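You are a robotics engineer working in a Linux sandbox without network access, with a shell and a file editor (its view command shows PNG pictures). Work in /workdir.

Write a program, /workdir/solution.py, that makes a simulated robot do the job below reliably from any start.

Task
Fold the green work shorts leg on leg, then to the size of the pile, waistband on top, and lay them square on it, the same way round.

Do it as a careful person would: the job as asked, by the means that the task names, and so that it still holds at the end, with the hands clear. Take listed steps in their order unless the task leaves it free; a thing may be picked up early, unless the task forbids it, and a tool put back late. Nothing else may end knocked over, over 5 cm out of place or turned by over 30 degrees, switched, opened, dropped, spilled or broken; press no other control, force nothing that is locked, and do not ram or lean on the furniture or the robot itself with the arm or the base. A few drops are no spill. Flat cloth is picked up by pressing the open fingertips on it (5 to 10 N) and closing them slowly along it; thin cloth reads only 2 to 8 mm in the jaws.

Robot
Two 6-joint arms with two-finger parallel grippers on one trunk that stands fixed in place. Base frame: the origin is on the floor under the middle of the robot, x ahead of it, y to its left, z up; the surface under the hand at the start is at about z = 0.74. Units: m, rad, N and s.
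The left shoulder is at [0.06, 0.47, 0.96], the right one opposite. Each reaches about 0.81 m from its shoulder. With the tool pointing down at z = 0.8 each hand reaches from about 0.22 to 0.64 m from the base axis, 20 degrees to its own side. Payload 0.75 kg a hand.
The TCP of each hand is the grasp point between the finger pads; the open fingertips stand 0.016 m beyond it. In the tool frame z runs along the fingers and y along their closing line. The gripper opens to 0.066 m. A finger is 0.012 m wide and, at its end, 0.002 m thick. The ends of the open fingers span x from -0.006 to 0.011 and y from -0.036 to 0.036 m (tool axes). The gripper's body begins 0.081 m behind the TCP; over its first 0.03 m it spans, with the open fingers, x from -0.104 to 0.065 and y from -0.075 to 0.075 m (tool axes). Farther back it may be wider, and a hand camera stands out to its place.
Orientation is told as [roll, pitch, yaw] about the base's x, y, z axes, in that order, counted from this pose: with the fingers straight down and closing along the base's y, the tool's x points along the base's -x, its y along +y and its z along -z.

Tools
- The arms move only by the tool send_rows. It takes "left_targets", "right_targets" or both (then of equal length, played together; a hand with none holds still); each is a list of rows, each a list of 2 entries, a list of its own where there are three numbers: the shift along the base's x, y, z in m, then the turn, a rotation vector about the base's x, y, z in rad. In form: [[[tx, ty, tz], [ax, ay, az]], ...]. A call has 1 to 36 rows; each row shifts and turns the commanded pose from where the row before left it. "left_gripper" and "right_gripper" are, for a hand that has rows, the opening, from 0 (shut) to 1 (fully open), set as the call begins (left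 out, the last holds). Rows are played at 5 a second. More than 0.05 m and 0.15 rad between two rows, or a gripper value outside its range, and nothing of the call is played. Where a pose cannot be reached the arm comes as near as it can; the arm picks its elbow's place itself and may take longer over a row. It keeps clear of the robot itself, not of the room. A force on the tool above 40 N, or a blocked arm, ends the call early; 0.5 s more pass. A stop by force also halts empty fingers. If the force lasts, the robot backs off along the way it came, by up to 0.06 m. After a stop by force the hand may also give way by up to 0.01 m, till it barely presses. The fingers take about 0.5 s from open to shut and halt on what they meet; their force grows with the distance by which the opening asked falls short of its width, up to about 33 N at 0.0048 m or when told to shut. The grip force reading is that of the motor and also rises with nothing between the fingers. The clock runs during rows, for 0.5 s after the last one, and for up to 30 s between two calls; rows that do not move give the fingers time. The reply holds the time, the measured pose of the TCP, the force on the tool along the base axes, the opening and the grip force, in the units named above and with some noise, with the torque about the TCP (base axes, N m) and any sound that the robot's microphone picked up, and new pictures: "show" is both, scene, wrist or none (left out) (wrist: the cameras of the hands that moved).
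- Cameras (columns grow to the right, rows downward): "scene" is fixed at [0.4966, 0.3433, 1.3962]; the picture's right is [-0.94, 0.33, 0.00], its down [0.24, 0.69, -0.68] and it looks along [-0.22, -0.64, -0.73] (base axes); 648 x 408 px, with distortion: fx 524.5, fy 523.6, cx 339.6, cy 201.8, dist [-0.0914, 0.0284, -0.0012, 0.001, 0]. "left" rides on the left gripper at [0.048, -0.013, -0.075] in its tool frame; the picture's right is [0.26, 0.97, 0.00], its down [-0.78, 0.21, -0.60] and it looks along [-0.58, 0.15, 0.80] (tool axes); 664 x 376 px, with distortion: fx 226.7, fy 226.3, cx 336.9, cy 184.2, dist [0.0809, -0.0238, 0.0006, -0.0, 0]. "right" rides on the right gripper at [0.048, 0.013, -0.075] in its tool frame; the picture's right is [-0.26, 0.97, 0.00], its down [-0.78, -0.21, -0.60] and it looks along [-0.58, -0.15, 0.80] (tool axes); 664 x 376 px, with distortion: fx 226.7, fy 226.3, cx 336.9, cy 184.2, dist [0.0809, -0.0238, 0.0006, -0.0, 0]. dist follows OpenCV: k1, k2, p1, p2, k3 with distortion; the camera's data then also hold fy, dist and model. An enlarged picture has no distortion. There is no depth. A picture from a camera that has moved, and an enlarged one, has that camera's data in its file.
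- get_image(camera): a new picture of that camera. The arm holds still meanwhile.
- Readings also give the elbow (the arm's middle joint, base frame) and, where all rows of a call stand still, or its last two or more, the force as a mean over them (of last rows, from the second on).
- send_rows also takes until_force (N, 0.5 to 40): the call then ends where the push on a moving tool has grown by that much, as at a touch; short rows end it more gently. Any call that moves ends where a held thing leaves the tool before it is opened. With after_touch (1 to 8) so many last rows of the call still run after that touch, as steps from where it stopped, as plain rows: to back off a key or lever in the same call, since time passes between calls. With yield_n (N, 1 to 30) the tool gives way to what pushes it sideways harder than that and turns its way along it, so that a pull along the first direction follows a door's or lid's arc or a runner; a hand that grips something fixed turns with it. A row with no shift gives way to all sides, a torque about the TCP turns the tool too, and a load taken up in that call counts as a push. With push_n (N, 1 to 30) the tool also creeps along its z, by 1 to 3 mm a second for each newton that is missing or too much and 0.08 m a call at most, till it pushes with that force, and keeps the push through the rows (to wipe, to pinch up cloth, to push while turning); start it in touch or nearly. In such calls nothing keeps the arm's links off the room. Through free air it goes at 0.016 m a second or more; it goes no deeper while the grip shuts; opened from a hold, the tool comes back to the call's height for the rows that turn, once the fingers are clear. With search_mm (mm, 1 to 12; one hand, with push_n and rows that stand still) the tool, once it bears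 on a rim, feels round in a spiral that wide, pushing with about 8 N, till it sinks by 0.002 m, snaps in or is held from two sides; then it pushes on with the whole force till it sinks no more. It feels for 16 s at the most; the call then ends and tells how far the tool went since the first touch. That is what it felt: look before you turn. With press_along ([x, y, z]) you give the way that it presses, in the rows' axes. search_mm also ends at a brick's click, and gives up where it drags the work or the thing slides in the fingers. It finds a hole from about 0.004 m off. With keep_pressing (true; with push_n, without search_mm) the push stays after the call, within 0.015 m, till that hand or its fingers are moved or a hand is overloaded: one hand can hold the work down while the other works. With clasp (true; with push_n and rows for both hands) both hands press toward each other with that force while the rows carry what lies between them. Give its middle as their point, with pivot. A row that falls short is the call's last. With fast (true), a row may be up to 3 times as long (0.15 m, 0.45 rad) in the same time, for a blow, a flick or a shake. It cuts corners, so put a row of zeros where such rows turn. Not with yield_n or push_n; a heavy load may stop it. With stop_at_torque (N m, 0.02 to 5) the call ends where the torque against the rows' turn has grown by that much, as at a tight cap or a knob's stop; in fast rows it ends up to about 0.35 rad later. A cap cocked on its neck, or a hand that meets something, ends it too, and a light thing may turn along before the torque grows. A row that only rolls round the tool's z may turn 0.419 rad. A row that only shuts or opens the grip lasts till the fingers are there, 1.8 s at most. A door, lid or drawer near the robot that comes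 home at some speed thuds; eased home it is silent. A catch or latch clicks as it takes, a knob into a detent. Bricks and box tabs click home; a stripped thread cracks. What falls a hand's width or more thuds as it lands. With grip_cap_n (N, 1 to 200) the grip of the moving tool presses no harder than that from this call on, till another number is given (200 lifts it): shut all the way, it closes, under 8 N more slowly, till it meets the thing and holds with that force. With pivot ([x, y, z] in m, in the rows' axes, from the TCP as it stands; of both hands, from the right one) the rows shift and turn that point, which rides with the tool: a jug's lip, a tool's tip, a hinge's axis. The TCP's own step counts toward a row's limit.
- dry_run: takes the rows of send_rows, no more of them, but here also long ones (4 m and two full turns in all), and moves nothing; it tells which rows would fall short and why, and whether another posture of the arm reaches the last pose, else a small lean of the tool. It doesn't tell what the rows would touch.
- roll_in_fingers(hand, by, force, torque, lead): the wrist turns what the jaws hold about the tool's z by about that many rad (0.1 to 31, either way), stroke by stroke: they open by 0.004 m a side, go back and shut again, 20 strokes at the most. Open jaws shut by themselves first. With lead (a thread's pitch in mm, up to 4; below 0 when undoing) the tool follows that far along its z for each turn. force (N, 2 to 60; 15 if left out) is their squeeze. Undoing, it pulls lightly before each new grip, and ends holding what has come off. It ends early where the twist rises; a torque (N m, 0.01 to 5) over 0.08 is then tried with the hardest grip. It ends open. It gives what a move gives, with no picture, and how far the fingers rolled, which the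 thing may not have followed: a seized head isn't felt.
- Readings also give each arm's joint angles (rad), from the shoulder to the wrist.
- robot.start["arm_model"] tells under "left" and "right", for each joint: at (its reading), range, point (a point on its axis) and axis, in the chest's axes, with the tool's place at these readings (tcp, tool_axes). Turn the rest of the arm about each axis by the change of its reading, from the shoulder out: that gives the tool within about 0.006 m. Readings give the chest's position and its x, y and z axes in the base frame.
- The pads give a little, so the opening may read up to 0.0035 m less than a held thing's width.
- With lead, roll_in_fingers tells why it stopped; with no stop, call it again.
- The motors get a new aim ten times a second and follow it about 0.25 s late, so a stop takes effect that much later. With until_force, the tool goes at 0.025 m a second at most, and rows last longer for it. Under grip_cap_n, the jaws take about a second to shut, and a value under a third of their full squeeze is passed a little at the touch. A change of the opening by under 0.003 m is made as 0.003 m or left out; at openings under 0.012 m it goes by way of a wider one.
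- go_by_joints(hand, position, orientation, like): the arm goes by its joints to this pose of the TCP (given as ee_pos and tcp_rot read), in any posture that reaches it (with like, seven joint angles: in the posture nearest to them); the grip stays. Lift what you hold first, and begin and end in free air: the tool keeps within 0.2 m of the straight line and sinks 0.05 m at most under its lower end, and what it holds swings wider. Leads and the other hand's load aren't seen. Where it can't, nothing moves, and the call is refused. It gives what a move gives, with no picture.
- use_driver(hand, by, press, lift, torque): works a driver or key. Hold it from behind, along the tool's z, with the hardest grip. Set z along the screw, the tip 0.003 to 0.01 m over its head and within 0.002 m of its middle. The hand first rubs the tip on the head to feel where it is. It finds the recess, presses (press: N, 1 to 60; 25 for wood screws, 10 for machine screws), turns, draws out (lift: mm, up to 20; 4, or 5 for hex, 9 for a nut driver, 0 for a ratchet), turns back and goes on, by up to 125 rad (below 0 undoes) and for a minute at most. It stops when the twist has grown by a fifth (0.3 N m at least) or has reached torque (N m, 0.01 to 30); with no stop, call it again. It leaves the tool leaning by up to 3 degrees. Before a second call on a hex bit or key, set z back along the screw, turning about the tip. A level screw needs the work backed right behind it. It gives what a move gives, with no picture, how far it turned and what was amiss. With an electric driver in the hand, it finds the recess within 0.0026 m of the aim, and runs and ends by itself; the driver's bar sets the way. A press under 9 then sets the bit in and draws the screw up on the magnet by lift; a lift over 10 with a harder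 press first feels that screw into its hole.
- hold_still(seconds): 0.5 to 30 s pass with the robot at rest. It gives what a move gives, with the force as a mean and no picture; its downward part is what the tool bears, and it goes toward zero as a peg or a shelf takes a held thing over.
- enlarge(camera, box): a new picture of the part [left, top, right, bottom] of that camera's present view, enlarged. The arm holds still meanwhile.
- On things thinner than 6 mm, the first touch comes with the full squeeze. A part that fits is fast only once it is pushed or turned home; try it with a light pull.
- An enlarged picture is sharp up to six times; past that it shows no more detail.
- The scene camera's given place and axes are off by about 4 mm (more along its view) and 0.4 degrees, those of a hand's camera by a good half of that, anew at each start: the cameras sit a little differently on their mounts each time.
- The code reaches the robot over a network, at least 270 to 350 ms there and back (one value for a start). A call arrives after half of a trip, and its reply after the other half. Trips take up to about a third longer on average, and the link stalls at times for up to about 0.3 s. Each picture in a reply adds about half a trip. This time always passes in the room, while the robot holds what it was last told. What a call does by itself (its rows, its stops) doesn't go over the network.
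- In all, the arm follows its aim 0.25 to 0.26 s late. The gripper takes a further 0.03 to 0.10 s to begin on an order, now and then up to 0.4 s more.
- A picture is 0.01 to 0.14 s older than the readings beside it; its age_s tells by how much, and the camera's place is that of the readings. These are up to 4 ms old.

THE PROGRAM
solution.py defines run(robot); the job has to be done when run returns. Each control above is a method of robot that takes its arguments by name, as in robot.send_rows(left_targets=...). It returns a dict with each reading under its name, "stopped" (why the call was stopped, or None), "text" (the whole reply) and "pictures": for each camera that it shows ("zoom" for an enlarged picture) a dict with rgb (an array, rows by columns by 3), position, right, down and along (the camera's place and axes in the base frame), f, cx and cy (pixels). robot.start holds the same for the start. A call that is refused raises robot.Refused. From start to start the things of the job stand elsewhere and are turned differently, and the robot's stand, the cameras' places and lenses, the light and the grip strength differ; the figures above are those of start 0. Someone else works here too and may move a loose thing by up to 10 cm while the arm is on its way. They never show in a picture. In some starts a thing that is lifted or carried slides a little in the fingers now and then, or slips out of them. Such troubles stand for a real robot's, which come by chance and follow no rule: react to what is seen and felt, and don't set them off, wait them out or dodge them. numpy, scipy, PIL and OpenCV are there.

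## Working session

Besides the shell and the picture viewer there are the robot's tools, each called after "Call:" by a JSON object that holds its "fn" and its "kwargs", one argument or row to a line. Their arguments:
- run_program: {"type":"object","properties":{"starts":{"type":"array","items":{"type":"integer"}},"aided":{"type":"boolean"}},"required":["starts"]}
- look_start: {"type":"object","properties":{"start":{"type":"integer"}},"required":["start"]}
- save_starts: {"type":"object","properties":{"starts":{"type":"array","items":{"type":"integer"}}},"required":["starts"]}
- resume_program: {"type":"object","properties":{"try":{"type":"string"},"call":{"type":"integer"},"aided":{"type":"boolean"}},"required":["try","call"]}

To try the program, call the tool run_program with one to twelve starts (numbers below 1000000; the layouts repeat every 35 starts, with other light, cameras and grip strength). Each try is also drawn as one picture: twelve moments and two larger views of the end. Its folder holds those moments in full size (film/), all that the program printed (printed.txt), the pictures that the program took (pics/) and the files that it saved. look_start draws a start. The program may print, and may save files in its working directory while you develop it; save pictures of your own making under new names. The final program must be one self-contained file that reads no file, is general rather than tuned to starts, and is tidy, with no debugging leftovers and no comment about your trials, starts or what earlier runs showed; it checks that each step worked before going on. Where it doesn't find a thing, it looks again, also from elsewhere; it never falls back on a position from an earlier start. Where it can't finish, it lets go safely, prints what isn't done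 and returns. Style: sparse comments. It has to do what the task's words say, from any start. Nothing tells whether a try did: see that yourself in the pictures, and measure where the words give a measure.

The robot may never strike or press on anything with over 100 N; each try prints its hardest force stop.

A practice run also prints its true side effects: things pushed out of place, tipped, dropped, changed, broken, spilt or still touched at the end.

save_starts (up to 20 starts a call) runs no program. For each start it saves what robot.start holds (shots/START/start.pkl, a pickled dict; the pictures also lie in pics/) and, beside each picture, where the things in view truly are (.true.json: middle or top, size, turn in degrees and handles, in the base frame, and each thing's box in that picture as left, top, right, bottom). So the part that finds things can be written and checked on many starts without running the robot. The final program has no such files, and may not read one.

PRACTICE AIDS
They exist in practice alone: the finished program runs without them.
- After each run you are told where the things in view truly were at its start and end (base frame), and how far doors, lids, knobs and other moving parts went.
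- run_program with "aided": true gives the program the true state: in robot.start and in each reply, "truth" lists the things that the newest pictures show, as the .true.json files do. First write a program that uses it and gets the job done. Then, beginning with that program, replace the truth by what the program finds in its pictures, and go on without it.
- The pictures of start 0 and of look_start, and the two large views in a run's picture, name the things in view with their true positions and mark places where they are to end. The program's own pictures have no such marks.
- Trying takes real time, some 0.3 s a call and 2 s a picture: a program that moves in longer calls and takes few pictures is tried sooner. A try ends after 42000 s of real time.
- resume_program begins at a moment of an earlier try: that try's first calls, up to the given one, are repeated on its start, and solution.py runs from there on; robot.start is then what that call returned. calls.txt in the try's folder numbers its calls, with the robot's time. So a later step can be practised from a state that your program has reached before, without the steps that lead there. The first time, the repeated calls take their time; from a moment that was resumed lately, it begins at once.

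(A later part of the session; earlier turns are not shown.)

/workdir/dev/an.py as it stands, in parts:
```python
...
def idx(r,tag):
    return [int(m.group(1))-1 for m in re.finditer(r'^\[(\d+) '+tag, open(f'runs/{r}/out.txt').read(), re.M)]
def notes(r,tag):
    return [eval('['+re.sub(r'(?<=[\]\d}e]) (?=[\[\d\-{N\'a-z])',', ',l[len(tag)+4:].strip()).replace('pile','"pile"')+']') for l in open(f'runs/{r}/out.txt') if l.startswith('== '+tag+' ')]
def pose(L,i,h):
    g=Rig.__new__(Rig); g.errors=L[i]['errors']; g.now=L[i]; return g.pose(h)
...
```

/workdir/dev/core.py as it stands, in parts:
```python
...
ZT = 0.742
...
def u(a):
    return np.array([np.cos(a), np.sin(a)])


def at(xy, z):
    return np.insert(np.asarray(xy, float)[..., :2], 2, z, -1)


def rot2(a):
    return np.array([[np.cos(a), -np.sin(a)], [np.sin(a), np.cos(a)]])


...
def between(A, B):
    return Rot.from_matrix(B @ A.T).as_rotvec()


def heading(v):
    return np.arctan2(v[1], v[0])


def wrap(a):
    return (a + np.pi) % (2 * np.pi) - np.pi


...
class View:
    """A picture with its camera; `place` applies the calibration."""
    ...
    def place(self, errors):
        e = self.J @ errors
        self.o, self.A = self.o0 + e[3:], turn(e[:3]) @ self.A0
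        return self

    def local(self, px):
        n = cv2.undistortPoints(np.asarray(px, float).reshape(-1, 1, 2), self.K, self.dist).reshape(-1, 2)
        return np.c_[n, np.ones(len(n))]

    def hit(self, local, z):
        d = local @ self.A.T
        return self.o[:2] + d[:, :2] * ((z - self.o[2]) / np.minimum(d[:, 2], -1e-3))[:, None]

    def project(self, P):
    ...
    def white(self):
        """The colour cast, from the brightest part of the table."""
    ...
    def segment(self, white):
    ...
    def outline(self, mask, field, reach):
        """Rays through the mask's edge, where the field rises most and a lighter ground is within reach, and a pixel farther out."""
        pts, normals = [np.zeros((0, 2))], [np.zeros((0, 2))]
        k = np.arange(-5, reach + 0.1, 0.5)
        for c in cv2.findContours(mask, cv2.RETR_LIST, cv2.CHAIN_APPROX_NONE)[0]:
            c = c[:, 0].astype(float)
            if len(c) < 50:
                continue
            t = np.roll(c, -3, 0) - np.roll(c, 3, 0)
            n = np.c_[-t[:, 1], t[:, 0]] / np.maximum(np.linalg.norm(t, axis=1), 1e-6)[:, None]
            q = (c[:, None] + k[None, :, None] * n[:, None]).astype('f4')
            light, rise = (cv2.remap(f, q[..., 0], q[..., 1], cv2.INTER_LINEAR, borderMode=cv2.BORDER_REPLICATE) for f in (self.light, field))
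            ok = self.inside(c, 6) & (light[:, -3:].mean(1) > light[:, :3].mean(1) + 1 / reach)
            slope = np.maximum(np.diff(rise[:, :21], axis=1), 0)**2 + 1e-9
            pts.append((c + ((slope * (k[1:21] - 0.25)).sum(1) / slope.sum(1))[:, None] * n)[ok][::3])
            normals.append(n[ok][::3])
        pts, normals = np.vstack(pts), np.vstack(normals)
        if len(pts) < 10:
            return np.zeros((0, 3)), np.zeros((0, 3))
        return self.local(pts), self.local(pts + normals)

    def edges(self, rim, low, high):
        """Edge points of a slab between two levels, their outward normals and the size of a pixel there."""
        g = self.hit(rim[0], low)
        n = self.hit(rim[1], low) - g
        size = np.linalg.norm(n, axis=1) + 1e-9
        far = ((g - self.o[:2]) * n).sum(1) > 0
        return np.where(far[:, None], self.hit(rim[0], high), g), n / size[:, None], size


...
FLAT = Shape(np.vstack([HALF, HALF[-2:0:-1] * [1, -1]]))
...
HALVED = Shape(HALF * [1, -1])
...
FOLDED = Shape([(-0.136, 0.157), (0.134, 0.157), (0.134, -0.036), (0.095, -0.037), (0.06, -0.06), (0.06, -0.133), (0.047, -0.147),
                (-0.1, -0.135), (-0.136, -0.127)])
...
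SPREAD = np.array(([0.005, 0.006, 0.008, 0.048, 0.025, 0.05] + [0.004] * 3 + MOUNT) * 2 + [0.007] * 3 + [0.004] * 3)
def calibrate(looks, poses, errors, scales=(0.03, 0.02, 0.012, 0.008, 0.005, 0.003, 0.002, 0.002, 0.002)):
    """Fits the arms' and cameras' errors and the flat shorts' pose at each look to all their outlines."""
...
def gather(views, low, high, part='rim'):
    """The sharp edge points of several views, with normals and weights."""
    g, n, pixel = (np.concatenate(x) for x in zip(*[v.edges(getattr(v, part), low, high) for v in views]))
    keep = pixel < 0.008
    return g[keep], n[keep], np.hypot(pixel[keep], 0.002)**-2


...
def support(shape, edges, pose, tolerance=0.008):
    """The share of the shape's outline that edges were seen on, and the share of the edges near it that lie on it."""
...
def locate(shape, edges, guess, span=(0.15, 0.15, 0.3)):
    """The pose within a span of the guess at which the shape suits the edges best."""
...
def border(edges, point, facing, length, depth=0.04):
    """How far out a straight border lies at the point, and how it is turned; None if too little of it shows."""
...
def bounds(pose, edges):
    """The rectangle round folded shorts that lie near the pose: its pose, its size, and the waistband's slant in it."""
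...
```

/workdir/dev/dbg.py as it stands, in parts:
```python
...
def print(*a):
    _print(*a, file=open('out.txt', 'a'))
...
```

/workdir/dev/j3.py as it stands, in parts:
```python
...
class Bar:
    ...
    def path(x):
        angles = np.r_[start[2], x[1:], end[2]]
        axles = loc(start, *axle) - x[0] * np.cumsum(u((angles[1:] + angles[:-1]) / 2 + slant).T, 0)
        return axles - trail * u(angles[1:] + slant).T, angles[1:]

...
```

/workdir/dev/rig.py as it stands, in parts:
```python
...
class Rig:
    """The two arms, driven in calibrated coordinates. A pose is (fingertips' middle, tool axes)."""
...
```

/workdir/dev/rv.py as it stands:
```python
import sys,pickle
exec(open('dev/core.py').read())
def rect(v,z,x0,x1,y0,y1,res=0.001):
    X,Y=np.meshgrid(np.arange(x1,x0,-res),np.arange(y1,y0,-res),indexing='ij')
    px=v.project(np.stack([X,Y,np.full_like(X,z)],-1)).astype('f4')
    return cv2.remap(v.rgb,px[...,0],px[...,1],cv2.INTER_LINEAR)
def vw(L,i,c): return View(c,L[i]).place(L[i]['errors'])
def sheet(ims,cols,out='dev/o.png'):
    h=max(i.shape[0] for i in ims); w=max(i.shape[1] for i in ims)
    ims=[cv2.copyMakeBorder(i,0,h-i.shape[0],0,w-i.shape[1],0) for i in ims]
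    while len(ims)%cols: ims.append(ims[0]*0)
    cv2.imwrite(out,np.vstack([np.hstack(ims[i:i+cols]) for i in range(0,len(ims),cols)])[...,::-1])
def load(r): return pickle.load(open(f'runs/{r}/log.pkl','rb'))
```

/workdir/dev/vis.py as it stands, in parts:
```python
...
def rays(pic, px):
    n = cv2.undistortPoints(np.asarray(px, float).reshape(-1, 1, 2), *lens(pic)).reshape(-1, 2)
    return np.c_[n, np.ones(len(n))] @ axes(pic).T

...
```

```bash
cd /workdir; cat > /tmp/m3.py <<'E'
exec(open('dev/an.py').read())
DATA=pickle.load(open('/tmp/tow3.pkl','rb'))
def onplane(v,rays,p0,nrm):
    d=rays@v['A'].T
    return v['o']+d*(((p0-v['o'])@nrm)/(d@nrm))[:,None]
def edges(v,p0,nrm):
    a,b=v['rim']; t=np.c_[-(b-a)[:,1],(b-a)[:,0],0*a[:,0]]
    g=onplane(v,a,p0,nrm)[:,:2]; T=onplane(v,a+t,p0,nrm)[:,:2]-g; o=onplane(v,b,p0,nrm)[:,:2]-g
    n=np.c_[T[:,1],-T[:,0]]; n/=np.linalg.norm(n,axis=1)[:,None]; size=(n*o).sum(1); n*=np.sign(size)[:,None]
    k=abs(size)<0.01
    return g[k],n[k],np.hypot(size[k],0.002)**-2
E=[]
for d in DATA:
    out=[]
    for k,s in enumerate(d['st']):
        v=s['left']; tip=s['tip']; a=s['model']; h=d['hitch']; true=(s['true'][0]+s['true'][4])/2
        P=lambda s_,l_:tip[:2]+rot2(a)@(np.array([s_,l_])-h)
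        e=edges(v,at([0,0],0.77),Z)
        b=border(e,P(0.12,0.06),a+d['slant'],0.17,0.06)
        low=0.765 if k==0 else 0.785
        sl=(tip[2]-0.015-low)/0.25
        nrm=at(sl*u(a+np.pi/2),1.0)
        e=edges(v,tip-[0,0,0.015],nrm)
        f=border(e,P(h[0]-0.015,0.04),a+np.pi,0.2,0.06)
        eb=np.nan if b is None else np.degrees(a+b[1]-true); ef=np.nan if f is None else np.degrees(a+f[1]-true)
        eo=np.nan if f is None else np.degrees(a+np.arctan2(f[0],0.04-h[1])-true)
        view=np.degrees(wrap(heading(v['o'][:2]-P(0,0.06))-a-np.pi/2))
        out.append((eb,ef,eo,view)); 
    E.append(out); print(d['r'],round(np.degrees(d['pile'][2])),np.array(out).T.round(0).tolist())
E=np.array(E); print(np.nanmean(E,0).T,np.nanstd(E,0).T,np.isnan(E).sum(0).T,sep='\n')
E
python3 /tmp/m3.py | sed 's/\.0//g'
```

```text
019_start0 -10 [[-3, nan, nan, nan, nan], [-3, -1, nan, nan, nan], [7, 12, nan, nan, nan], [-11, -8, 12, 17, 14]]
019_start5 20 [[-3, -4, -2, -4, -4], [-1, -3, -6, -1, -1], [4, 0, 2, 4, 4], [-18, -16, -13, -13, -13]]
019_start15 3 [[-3, -4, -3, -1, nan], [-5, -1, -4, -1, -2], [7, 5, 7, 10, 10], [-17, -14, -9, -9, -10]]
019_start22 25 [[-2, -3, -3, -3, -3], [-7, -2, -1, -2, -1], [7, 6, 6, 10, 10], [-15, -16, -14, -13, -13]]
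019_start23 -10 [[-3, -5, nan, nan, nan], [-5, -5, -6, nan, -6], [5, 5, 5, nan, 5], [-16, -14, -6, 6, -1]]
019_start24 0 [[-2, -3, -3, -3, -4], [-4, -2, -2, -3, -3], [5, 3, 3, 6, 4], [-16, -15, -12, -10, -7]]
019_start25 6 [[-2, -4, -3, nan, nan], [nan, -5, -6, -8, -5], [nan, 4, 5, 7, 8], [-16, -15, -13, -9, -10]]
019_start27 4 [[-2, -4, -3, -3, -3], [-4, -3, -3, -6, -4], [4, 3, 3, 6, 6], [-16, -13, -12, -11, -11]]
019_start29 17 [[-3, -4, -8, nan, nan], [-3, -4, -4, -4, -4], [1, 0, 2, 5, 5], [-18, -16, -14, -13, -12]]
019_start30 9 [[-1, -3, -0, -0, 0], [-1, -2, nan, -7, -2], [7, 5, nan, 6, 7], [-16, -19, -12, -14, -13]]
019_start32 -3 [[-2, -4, -4, nan, nan], [-4, -3, nan, nan, -4], [1, -1, nan, nan, 2], [-15, -13, -1, 1, -2]]
021_start2 1 [[-4, -5, -7, nan, nan], [-4, -5, -6, -6, nan], [1, -1, -0, -1, nan], [-19, -16, -13, -11, -10]]
021_start4 2 [[-2, -2, -2, -3, nan], [1, -2, -7, -3, -5], [8, 5, 5, 6, 7], [-18, -15, -11, -10, -10]]
021_start8 -19 [[-1, -3, nan, nan, -0], [-4, -4, nan, nan, nan], [4, 3, nan, nan, nan], [-16, -12, 8, 15, 24]]
021_start10 17 [[-1, -3, -5, -6, nan], [nan, -3, -1, -1, -3], [nan, 0, 2, 6, 6], [-16, -18, -13, -11, -13]]
021_start12 9 [[-2, -4, -6, nan, nan], [nan, -4, -2, -3, -3], [nan, 5, 7, 9, 9], [-17, -19, -14, -11, -12]]
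021_start13 -7 [[-2, -5, nan, nan, nan], [-0, -3, -6, nan, -5], [2, 1, 0, nan, 0], [-16, -11, -9, 0, 5]]
021_start16 21 [[-1, -3, -4, -3, nan], [-1, -4, -7, -2, -4], [-2, -3, -1, -1, -2], [-18, -18, -18, -17, -15]]
021_start19 -8 [[-3, -3, nan, nan, nan], [nan, nan, -2, nan, nan], [nan, nan, 7, nan, nan], [-16, -14, -7, 4, 21]]
021_start31 -17 [[-3, -4, nan, nan, nan], [0, -2, nan, nan, nan], [7, 8, nan, nan, nan], [-13, -9, -5, 3, 18]]
021_start33 9 [[0, -2, -2, -1, nan], [-4, -2, nan, 0, nan], [3, 3, nan, 5, nan], [-18, -17, -16, -15, -15]]
021_start34 9 [[-1, -3, -3, nan, nan], [-3, -2, -2, -3, -2], [2, 3, 3, 6, 7], [-17, -15, -11, -10, -10]]
[[ -2.128  -3.5    -3.653  -2.654  -2.372]
 [ -2.825  -2.921  -3.967  -3.199  -3.328]
 [  409   3.231   3.541   5.542   5.444]
 [-16.336 -14.682  -9.234  -5.93   -4.264]]
[[ 0.98   0.744  1.995  1.358  1.694]
 [ 238  1.212  2.21   2.332  1.369]
 [ 2.759  3.269  2.579  385  3.281]
 [ 1.721  2.779  7.146  9.405 12.136]]
[[ 0  1  6 12 16]
 [ 4  1  6  7  6]
 [ 4  1  6  7  6]
 [ 0  0  0  0  0]]
```

```bash
cd /workdir; for n in 2 4 33; do grep -A2 -E "play<l" runs/021_start$n/out.txt | cut -c1-150 | grep -v "^--"; done
```

```text
[32 play<lift] t=68.3 wall=1386  
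    l [0.629 0.181 1.02 ] [ 82.5  -5.4 -28.2] err [  3. -10. -37.] [-2.9 -1.8  1.2] F [-1.1, -1.9, -7.2] Tx 0.33 w 0.0047
    r [ 0.564 -0.229  1.05 ] [ 81.1   7.9 -10.7] err [-3.  3. -7.] [-1.5  0.9  0.2] F [-17.3, -6.3, -9.3] Tx -0.18 w 0.0039
[33 play<lay] t=71.7 wall=1478  
    l [0.326 0.232 0.751] [82.3  1.5  0.2] err [ 2. -1. -3.] [-0.2 -1.5 -0.3] F [7.8, -6.5, 0.6] Tx -0.14 w 0.0047
    r [ 0.271 -0.188  0.758] [81.7  0.2  0.2] err [6. 2. 4.] [-0.2 -0.2  0.3] F [2.1, 3.0, 3.6] Tx 0.02 w 0.0039
[47 play<lift] t=105.9 wall=2145  
    l [0.438 0.112 0.972] [162.1  -0.1   0.5] err [-1. -5.  2.] [-0.5  0.1  0.2] F [-13.6, 13.5, -7.9] Tx -0.1 w 0.0073
    r [ 0.602 -0.017  0.944] [-37.3   9.9  36.9] err [  1.   6. -26.] [ 2.1  0.2 -0.4] F [19.2, 19.8, 0.4] Tx 0.24 w 0.0068
[48 play<lay] t=108.9 wall=2254  
    l [ 0.288 -0.056  0.766] [139.3   0.6   0.4] err [3. 4. 4.] [-0.4 -0.6 -0.3] F [-6.8, 17.9, 2.7] Tx 0.26 w 0.007
    r [ 0.446 -0.197  0.76 ] [-41.7   0.2  -0.7] err [-1.  4. -2.] [ 0.8 -0.2  0.7] F [10.0, 9.2, -2.4] Tx 0.01 w 0.0068
[33 play<lift] t=68.7 wall=1308  
    l [0.631 0.179 1.018] [ 83.5  -8.3 -27.7] err [  5. -12. -39.] [-2.5 -2.1  0.9] F [9.5, -7.7, -3.5] Tx 0.37 w 0.0046
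    r [ 0.567 -0.227  1.051] [ 80.8   9.4 -14.1] err [-0.  5. -6.] [-2.2  0.1  0.2] F [-9.3, -1.9, -2.6] Tx -0.2 w 0.0036
[34 play<lay] t=72.1 wall=1403  
    l [0.33  0.23  0.752] [82.2  1.4 -0.4] err [ 5. -4. -2.] [ 0.4 -1.4 -0.2] F [8.8, -7.2, 3.0] Tx -0.14 w 0.0046
    r [ 0.271 -0.189  0.762] [81.5  0.6  0.6] err [6. 1. 8.] [-0.6 -0.6  0.5] F [2.1, 2.1, 3.1] Tx -0.02 w 0.0036
[48 play<lift] t=110.0 wall=2217  
    l [0.437 0.112 0.974] [161.8  -0.    0.8] err [-2. -6.  4.] [-0.8  0.   0.6] F [-14.5, 13.5, -7.7] Tx -0.24 w 0.0082
    r [ 0.6   -0.018  0.953] [-36.2  12.8  39.9] err [ -2.   6. -17.] [ 1.6  0.  -0.3] F [8.2, 10.0, -0.1] Tx 0.26 w 0.0078
[49 play<lay] t=113.0 wall=2326  
    l [ 0.287 -0.058  0.768] [139.3   0.3   0.6] err [2. 2. 6.] [-0.6 -0.3 -0.3] F [-7.8, 19.9, 2.4] Tx -0.04 w 0.008
    r [ 0.447 -0.199  0.758] [-41.5   0.1  -1. ] err [-1.  3. -4.] [ 1.  -0.1  0.5] F [10.4, 8.8, -3.9] Tx 0.11 w 0.0082
[34 play<lift] t=72.1 wall=1406  
    l [0.634 0.201 1.024] [ 84.5  -8.8 -28.4] err [  7.  -5. -33.] [-2.2 -2.   0.1] F [7.7, -3.2, -4.5] Tx 0.26 w 0.0057
    r [ 0.566 -0.219  1.052] [ 80.9   8.  -13. ] err [-1.  0. -5.] [-1.9  0.5  0.3] F [-15.9, -6.6, -8.3] Tx -0.32 w 0.0036
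[35 play<lay] t=75.7 wall=1491  
    l [0.328 0.247 0.753] [82.3  1.2 -0.6] err [ 4. -2. -1.] [ 0.6 -1.2 -0.3] F [5.3, -2.8, 2.9] Tx -0.14 w 0.0062
    r [ 0.265 -0.179  0.758] [82.1  0.3  0.8] err [ 0. -2.  4.] [-0.8 -0.3 -0.1] F [3.1, 2.6, 4.0] Tx -0.06 w 0.0036
[49 play<lift] t=110.1 wall=2106  
    l [0.436 0.132 0.969] [163.4   0.5  -0.1] err [-3.  2. -1.] [ 0.1 -0.5 -0. ] F [-12.8, 12.0, -5.7] Tx -0.05 w 0.0062
    r [ 0.603 -0.008  0.947] [-36.4  12.5  39.2] err [  0.   5. -23.] [ 2.1 -0.2 -0.4] F [-10.8, -7.9, -5.6] Tx 0.31 w 0.0065
[50 play<lay] t=113.1 wall=2208  
    l [ 0.285 -0.045  0.766] [139.4   0.5  -0.2] err [0. 2. 4.] [ 0.2 -0.5 -0.4] F [-6.3, 16.9, 4.9] Tx -0.03 w 0.0063
    r [ 0.45  -0.182  0.76 ] [-41.1   0.6   0.5] err [ 1.  8. -2.] [-0.5 -0.6  0.1] F [11.2, 9.7, 3.1] Tx -0.02 w 0.0072
```

```bash
cd /workdir; python3 - <<'E'
s=open('dev/core.py').read()
s=s.replace('''        """Rays through the mask's edge, where the field rises most and a lighter ground is within reach, and a pixel farther out."""''','''        """Rays through the mask's edge where a lighter ground is within reach, and those a pixel outward and a pixel onward."""''')
s=s.replace('''            return np.zeros((0, 3)), np.zeros((0, 3))
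        return self.local(pts), self.local(pts + normals)''','''            return np.zeros((3, 0, 3))
        return self.local(pts), self.local(pts + normals), self.local(pts + normals @ rot2(np.pi / 2))''')
s=s.replace('''        g = self.hit(rim[0], low)
        n = self.hit(rim[1], low) - g
        size = np.linalg.norm(n, axis=1) + 1e-9
        far = ((g - self.o[:2]) * n).sum(1) > 0
        return np.where(far[:, None], self.hit(rim[0], high), g), n / size[:, None], size''','''        g, outward, onward = (self.hit(rays, low) for rays in rim)
        n = (onward - g) @ rot2(np.pi / 2)
        n /= np.linalg.norm(n, axis=1, keepdims=True) + 1e-12
        far = ((g - self.o[:2]) * n).sum(1) > 0
        return np.where(far[:, None], self.hit(rim[0], high), g), n, abs(((outward - g) * n).sum(1))''')
open('dev/core.py','w').write(s)
E
cat > /tmp/m4.py <<'E'
exec(open('dev/an.py').read())
ims=[]
def br(im): return np.clip(im*(170/np.percentile(im[...,1],85)),0,255).astype('u1')
for r in sys.argv[1:]:
    r=r.replace('_','_start'); L=load(r); ii=idx(r,'tow<lay')
    for i,c in ((ii[0]-1,'right'),(ii[0],'right'),(ii[1],'right')):
        v=vw(L,i,c); v.segment(vw(L,0,c).white()); im=br(v.rgb).copy()
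        g,n,w=gather([v],0.76,0.768,'tan_rim')
        for p,q in zip(v.project(at(g,0.765)),v.project(at(g+0.008*n,0.765))): cv2.circle(im,tuple(int(x) for x in p),1,(255,0,0),-1); cv2.line(im,tuple(int(x) for x in p),tuple(int(x) for x in q),(0,0,255))
        im=cv2.resize(im,None,fx=0.75,fy=0.75,interpolation=cv2.INTER_AREA); cv2.putText(im,r[4:]+' '+str(i+1),(5,20),0,0.6,(255,255,0),2); ims.append(im)
sheet(ims,3)
E
python3 /tmp/m4.py 021_31 021_19 021_10 021_2
```

```text
Traceback (most recent call last):
  File "/tmp/m4.py", line 7, in <module>
    v=vw(L,i,c); v.segment(vw(L,0,c).white()); im=br(v.rgb).copy()
  File "<string>", line 7, in vw
  File "<string>", line 108, in __init__
KeyError: 'right'
```

View /workdir/dev/o.png

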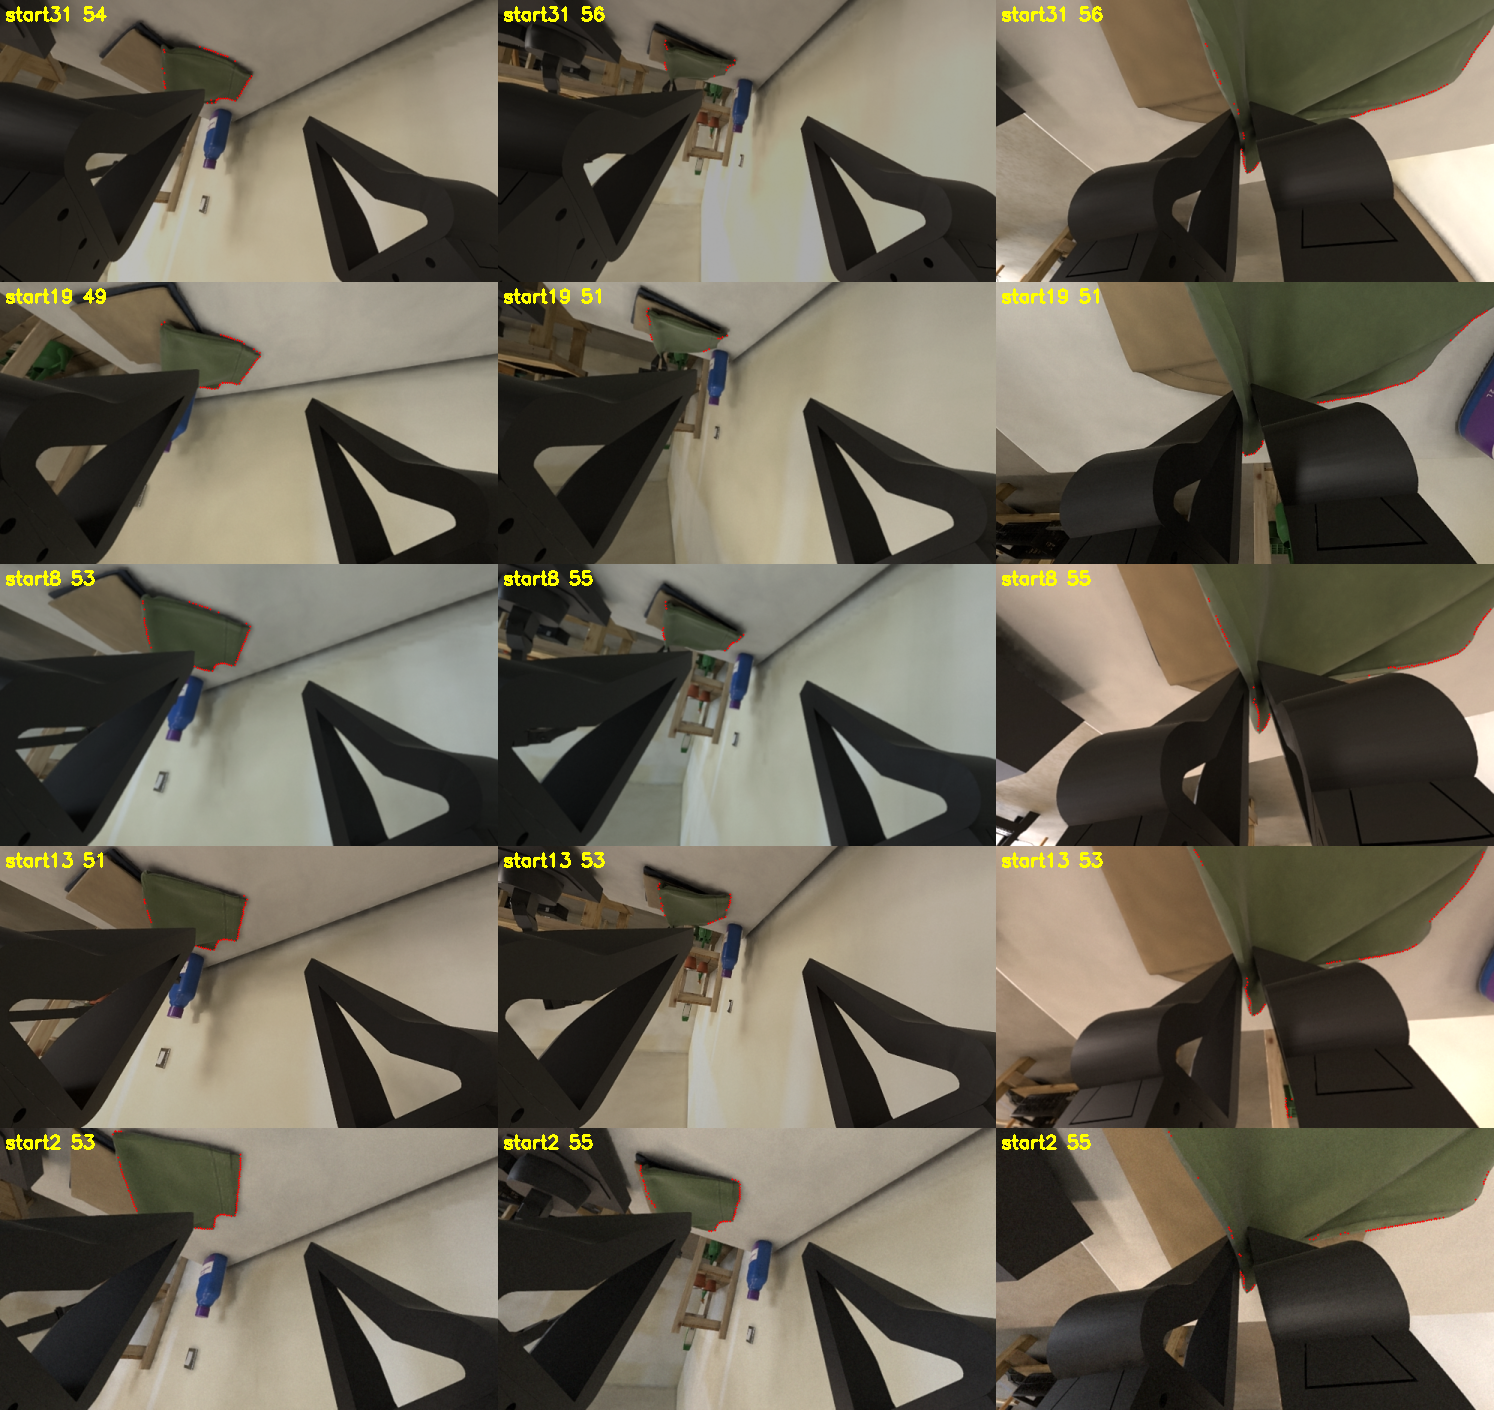

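```bash
cd /workdir; sed -i "s/ii=idx(r,'tow<lay')/ii=idx(r,'tow<lay'); j=idx(r,'look<lay_on')[0]/; s/(ii\[0\]-1,'right')/(j,'right')/" /tmp/m4.py; python3 /tmp/m4.py 021_31 021_19 021_10 021_2 && echo ok
```

```text
Traceback (most recent call last):
  File "/tmp/m4.py", line 7, in <module>
    v=vw(L,i,c); v.segment(vw(L,0,c).white()); im=br(v.rgb).copy()
  File "<string>", line 7, in vw
  File "<string>", line 108, in __init__
KeyError: 'right'
```

```bash
cd /workdir; sed -i "s/(j,'right')/(j,'scene')/" /tmp/m4.py; python3 /tmp/m4.py 021_31 021_19 021_10 021_2 && echo ok
```

```text
ok
```

View /workdir/dev/o.png

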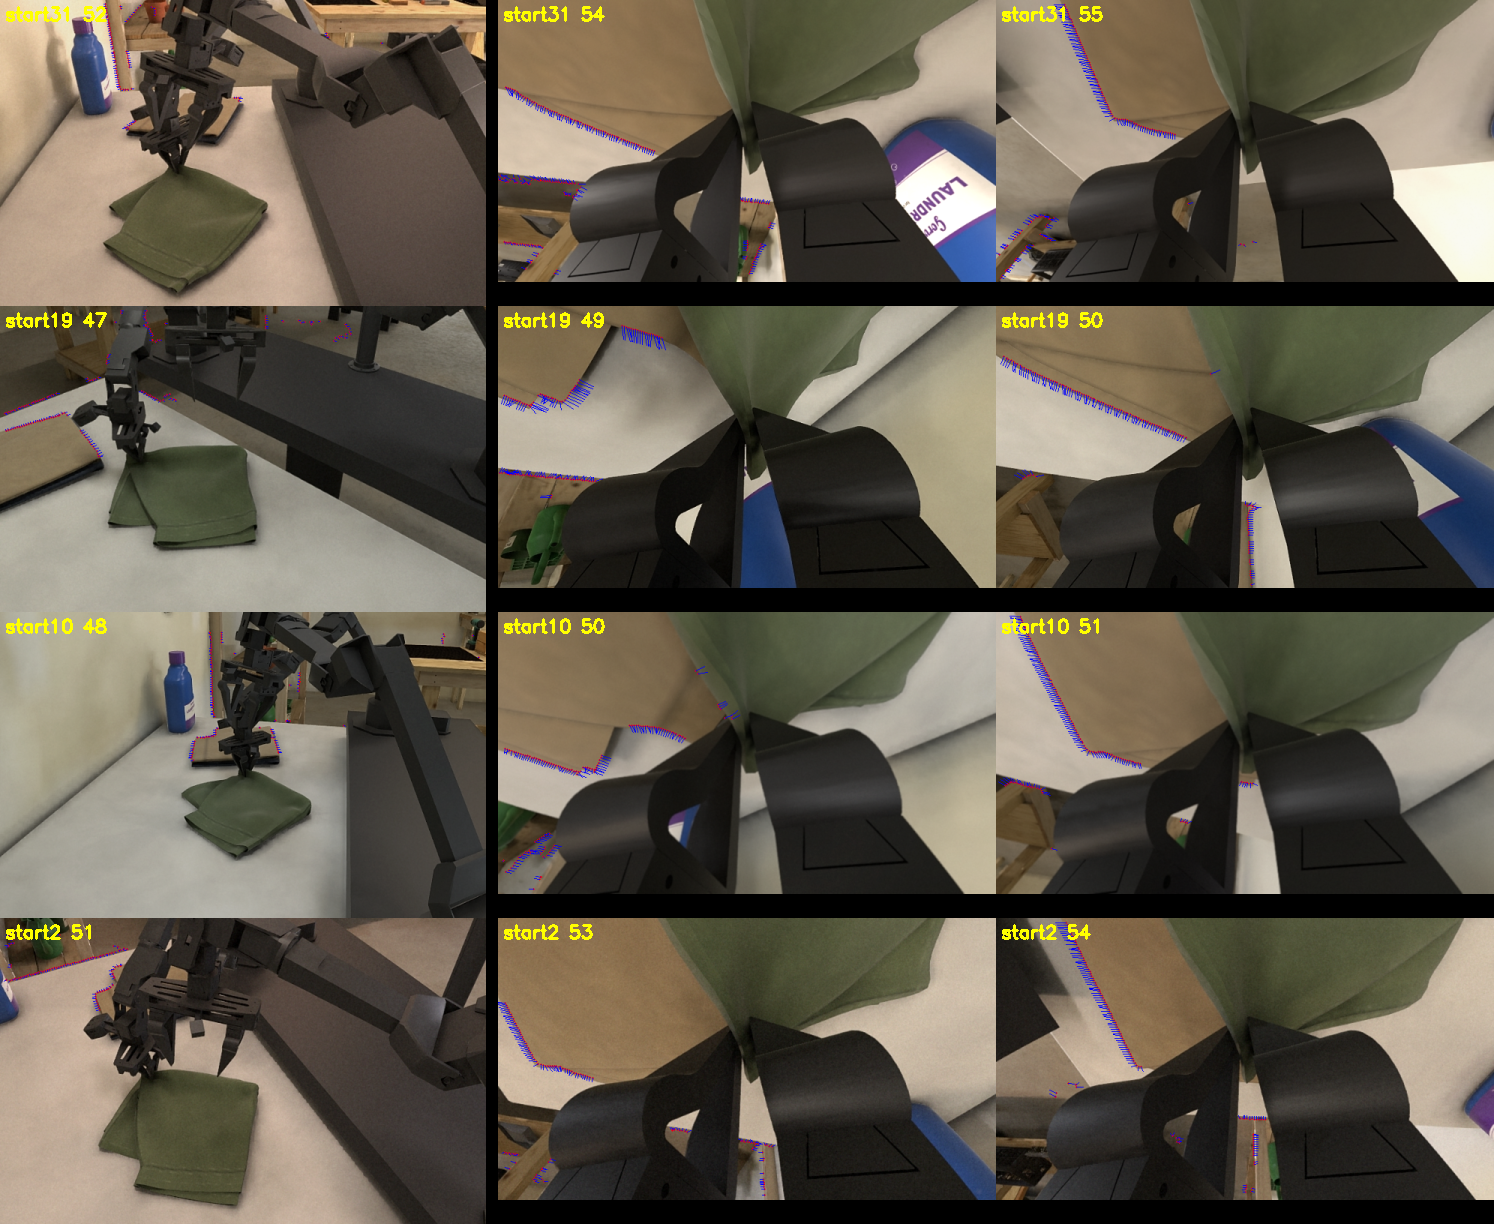

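```bash
cd /workdir; cat > /tmp/m5.py <<'E'
exec(open('dev/an.py').read())
mm=lambda x:np.round(1000*np.array(x)).astype(int).tolist()
DATA=pickle.load(open('/tmp/tow3.pkl','rb'))
import os
if not os.path.exists('/tmp/pe.pkl'):
  out=[]
  for d in DATA:
    L=load(d['r']); W={c:vw(L,0,c).white() for c in ('left','right')}
    out.append((d['r'],d['pile'],[{c:gather([vw(L,s['i'],c).segment(W[c])],0.76,0.768,'tan_rim') for c in W} for s in d['st'][:4]]))
  pickle.dump(out,open('/tmp/pe.pkl','wb'))
rng=np.random.default_rng(0)
for r,pile,st in pickle.load(open('/tmp/pe.pkl','rb')):
    o=[]
    for e in st[:3]:
        both=tuple(np.concatenate([e['left'][k],e['right'][k]]) for k in range(3))
        wrong=pile+np.r_[0.07*u(rng.uniform(0,6.3)),rng.normal()*0.08]
        p=locate(FOLDED,both,wrong,(0.12,0.12,0.3))
        o.append((mm(p[:2]-pile[:2]),round(np.degrees(p[2]-pile[2])),[int(100*support(FOLDED,e['right'],q)[0]) for q in (p,pile,wrong)],int(100*support(FOLDED,both,p)[0])))
    print(r,*o)
E
python3 /tmp/m5.py
```

```text
019_start0 ([-8, 17], -1, [8, 0, 1], 37) ([3, 8], -1, [19, 15, 0], 19) ([6, 30], 0, [12, 12, 0], 12)
019_start5 ([5, 16], 0, [8, 0, 0], 33) ([-6, 16], -2, [15, 15, 0], 30) ([3, -13], -2, [12, 12, 11], 18)
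019_start15 ([0, 14], 0, [10, 3, 2], 32) ([0, 11], 0, [18, 15, 0], 28) ([2, -27], 0, [12, 12, 0], 21)
019_start22 ([-5, 14], 0, [9, 0, 2], 33) ([-7, 12], 1, [23, 19, 0], 34) ([3, -7], 2, [13, 13, 0], 24)
019_start23 ([4, 6], -2, [22, 19, 5], 34) ([1, 3], -1, [19, 20, 0], 37) ([0, 1], -1, [14, 14, 0], 18)
019_start24 ([6, 10], 1, [16, 5, 2], 29) ([4, 11], 0, [16, 13, 0], 29) ([5, 13], 1, [14, 13, 0], 28)
019_start25 ([6, 14], -2, [18, 10, 3], 18) ([-4, 13], 3, [18, 16, 0], 30) ([-4, 21], 1, [13, 14, 0], 19)
019_start27 ([5, 9], -1, [10, 4, 0], 34) ([0, 9], -1, [17, 15, 0], 31) ([-1, 25], -1, [12, 12, 0], 20)
019_start29 ([6, 14], 0, [9, 0, 3], 34) ([-2, 8], -1, [18, 15, 14], 26) ([0, 3], -1, [13, 13, 0], 26)
019_start30 ([0, 16], 0, [18, 2, 0], 38) ([-3, 17], 1, [18, 14, 4], 30) ([2, -7], 1, [16, 17, 0], 29)
019_start32 ([7, 12], 0, [14, 5, 0], 41) ([2, 8], -2, [17, 12, 0], 35) ([0, -8], 0, [12, 12, 2], 25)
021_start2 ([3, 0], -8, [14, 2, 0], 21) ([-8, 7], -1, [15, 9, 2], 15) ([-7, 4], 0, [15, 15, 0], 15)
021_start4 ([2, 13], -1, [13, 9, 6], 30) ([2, 10], -1, [20, 18, 0], 31) ([3, -13], -1, [12, 12, 0], 21)
021_start8 ([11, 10], -1, [21, 10, 2], 31) ([8, 4], -1, [18, 16, 3], 39) ([9, 7], 0, [15, 13, 0], 33)
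021_start10 ([0, 6], -2, [21, 21, 2], 31) ([-7, 1], -3, [21, 11, 0], 31) ([-5, -9], -2, [13, 3, 0], 26)
021_start12 ([-4, 9], 0, [9, 0, 2], 36) ([-4, 9], 1, [19, 20, 0], 31) ([-2, 3], 1, [16, 16, 0], 28)
021_start13 ([7, 10], -1, [10, 0, 2], 18) ([2, 7], -2, [18, 16, 0], 34) ([2, 9], -1, [15, 12, 0], 29)
021_start16 ([-4, 10], -3, [18, 18, 14], 26) ([-3, 5], -2, [18, 18, 0], 28) ([-2, 6], -2, [18, 18, 0], 30)
021_start19 ([7, 11], -2, [11, 12, 0], 32) ([-1, 5], -1, [14, 14, 0], 38) ([-3, 9], 1, [15, 15, 8], 40)
021_start31 ([5, 5], -3, [14, 7, 2], 22) ([1, 8], 0, [17, 17, 2], 30) ([1, 8], 1, [14, 14, 0], 30)
021_start33 ([8, 9], -4, [11, 7, 0], 21) ([6, 7], -3, [17, 15, 0], 27) ([1, 26], -1, [16, 15, 5], 16)
021_start34 ([6, 13], 0, [14, 2, 0], 37) ([2, 9], -2, [17, 13, 0], 33) ([4, -12], 0, [16, 16, 0], 27)
```

```bash
cd /workdir; cat > /tmp/m6.py <<'E'
exec(open('dev/an.py').read())
import glob
mm=lambda x:np.round(1000*np.array(x)).astype(int).tolist()
df=lambda p,q:mm((p[:2]-q[:2])@rot2(q[2]))+[round(np.degrees(p[2]-q[2]),1)]
for d in sorted(glob.glob(f'runs/{sys.argv[1]}_start*'),key=lambda d:int(d.split('start')[1])):
    r=d[5:]; n=r.split('start')[1]
    L=load(r); NN=pickle.load(open(d+'/notes.pkl','rb')); N={a[0]:(i,a) for i,a in NN}
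    S=pickle.load(open(f'shots/{n}/start.pkl','rb')); W={c:View(c,S).white() for c in S['pictures']}
    V=lambda R,e:[View(c,R).place(e).segment(W[c]) for c in R['pictures']]
    z=np.zeros(len(SPREAD)); looks=[V(S,z),V(L[0],z)]
    p=locate(FLAT,gather(looks[0],ZT,ZT),np.array([0.22,0.04,0])); err,ps=calibrate(looks,[p]*2,z)
    old=L[-1]['errors']
    g=Rig.__new__(Rig); g.now=L[idx(r,'press<pinch')[0]]; g.errors=err; a=g.pose('right'); g.errors=old; b=g.pose('right')
    g.now=L[idx(r,'press<pinch')[1]]; g.errors=err; a2=g.pose('left'); g.errors=old; b2=g.pose('left')
    out=[r[4:],'sv',df(ps[-1],np.array(N['survey'][1][1])),round(support(FLAT,gather(looks[-1],ZT,ZT),ps[-1])[0],2),'cal',mm(a[0]-b[0]),np.degrees(between(b[1],a[1])).round(1).tolist(),mm(a2[0]-b2[0])]
    ih=idx(r,'look<find_halved'); vs=[v for i in ih for v in V(L[i],err)]
    H=np.array(N['halved'][1][1]); e=gather(vs,ZT+.002,ZT+.014); out+=['h',df(locate(HALVED,e,H,(.06,.06,.2)),H)]
    P=np.array(N['halved'][1][5]); e=gather([v for i in ih[1:] for v in V(L[i],err)],.76,.768,'tan_rim'); out+=['p',df(locate(FOLDED,e,P,(.06,.06,.2)),P)]
    ip=idx(r,'look<lay_on'); vs=[v for i in ip for v in V(L[i],err)]
    K=np.array(N['package'][1][1]); e=gather([v for v in vs if v.camera=='left'],ZT+.008,ZT+.016); b=bounds(locate(FOLDED,e,K,(.04,.04,.16)),e)
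    out+=['k',df(b[0],K),mm(b[1]-N['package'][1][2])]
    e=gather(vs,.76,.768,'tan_rim'); q=locate(FOLDED,e,P,(.12,.12,.3)); out+=['rough',mm(q[:2]-P[:2]),[round(support(FOLDED,e,x)[0],2) for x in (q,P)]]
    print(*out,flush=True)
E
python3 /tmp/m6.py 021
```

```text
start2 sv [0, 0, -0.0] 0.74 cal [0, 0, 0] [0.0, -0.0, -0.0] [0, 0, 0] h [1, 0, -0.3] p [0, 0, -0.1] k [0, 0, -0.0] [0, 0] rough [1, 21] [0.3, 0.2]
start4 sv [0, 0, 0.0] 0.79 cal [0, 0, 0] [0.0, -0.0, 0.0] [0, 0, 0] h [1, 0, -0.2] p [0, 0, 0.0] k [0, 0, 0.0] [0, 0] rough [6, 31] [0.29, 0.09]
start8 sv [0, 0, 0.0] 0.66 cal [0, 0, 0] [0.0, -0.0, -0.0] [0, 0, 0] h [0, -1, 0.2] p [0, 0, -0.0] k [0, 0, 0.0] [0, 0] rough [8, 20] [0.41, 0.33]
start10 sv [0, 0, 0.0] 0.88 cal [0, 0, 0] [0.0, -0.0, 0.0] [0, 0, 0] h [0, 0, -0.1] p [0, 0, 0.1] k [0, 0, 0.1] [0, 0] rough [-8, 28] [0.61, 0.48]
start12 sv [0, 0, -0.0] 0.77 cal [0, 0, 0] [0.0, -0.0, -0.0] [0, 0, 0] h [1, 0, -0.2] p [0, 0, -0.0] k [0, 0, 0.0] [0, 0] rough [-4, 16] [0.41, 0.31]
start13 sv [0, 0, -0.0] 0.94 cal [0, 0, 0] [-0.0, -0.0, 0.0] [0, 0, 0] h [0, 0, 0.0] p [0, 0, -0.0] k [0, 0, 0.0] [0, 0] rough [8, 16] [0.62, 0.42]
start16 sv [0, 0, 0.0] 0.76 cal [0, 0, 0] [0.0, -0.0, 0.0] [0, 0, 0] h [0, -1, 0.2] p [0, 0, -0.0] k [0, 0, 0.0] [0, 0] rough [-4, 33] [0.35, 0.21]
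start19 sv [0, 0, -0.0] 0.9 cal [0, 0, 0] [0.0, -0.0, -0.0] [0, 0, 0] h [0, 1, -0.2] p [1, 0, -0.0] k [0, 0, 0.3] [0, 0] rough [1, 20] [0.62, 0.38]
start26 sv [0, 0, 0.0] 1.0 cal [0, 0, 0] [-0.0, -0.0, 0.0] [0, 0, 0] h [0, 0, -0.1] p [0, 0, 0.0] k [0, 0, 0.1] [0, 0] rough [-1, 16] [0.42, 0.27]
start31 sv [0, 0, 0.0] 0.68 cal [0, 0, 0] [0.0, -0.0, -0.0] [0, 0, 0] h [-1, -1, 0.1] p [0, 0, 0.1] k [0, 0, 0.4] [0, 0] rough [6, 6] [0.46, 0.42]
start33 sv [0, 0, 0.0] 0.68 cal [0, 0, 0] [-0.0, -0.0, -0.0] [0, 0, 0] h [0, 0, -0.2] p [0, 0, 0.1] k [0, 0, 0.1] [0, 0] rough [6, 9] [0.6, 0.38]
start34 sv [0, 0, 0.0] 0.82 cal [0, 0, 0] [0.0, -0.0, 0.0] [0, 0, 0] h [0, -1, 0.2] p [0, 0, -0.0] k [0, 0, 0.1] [0, 0] rough [0, 15] [0.61, 0.44]
```

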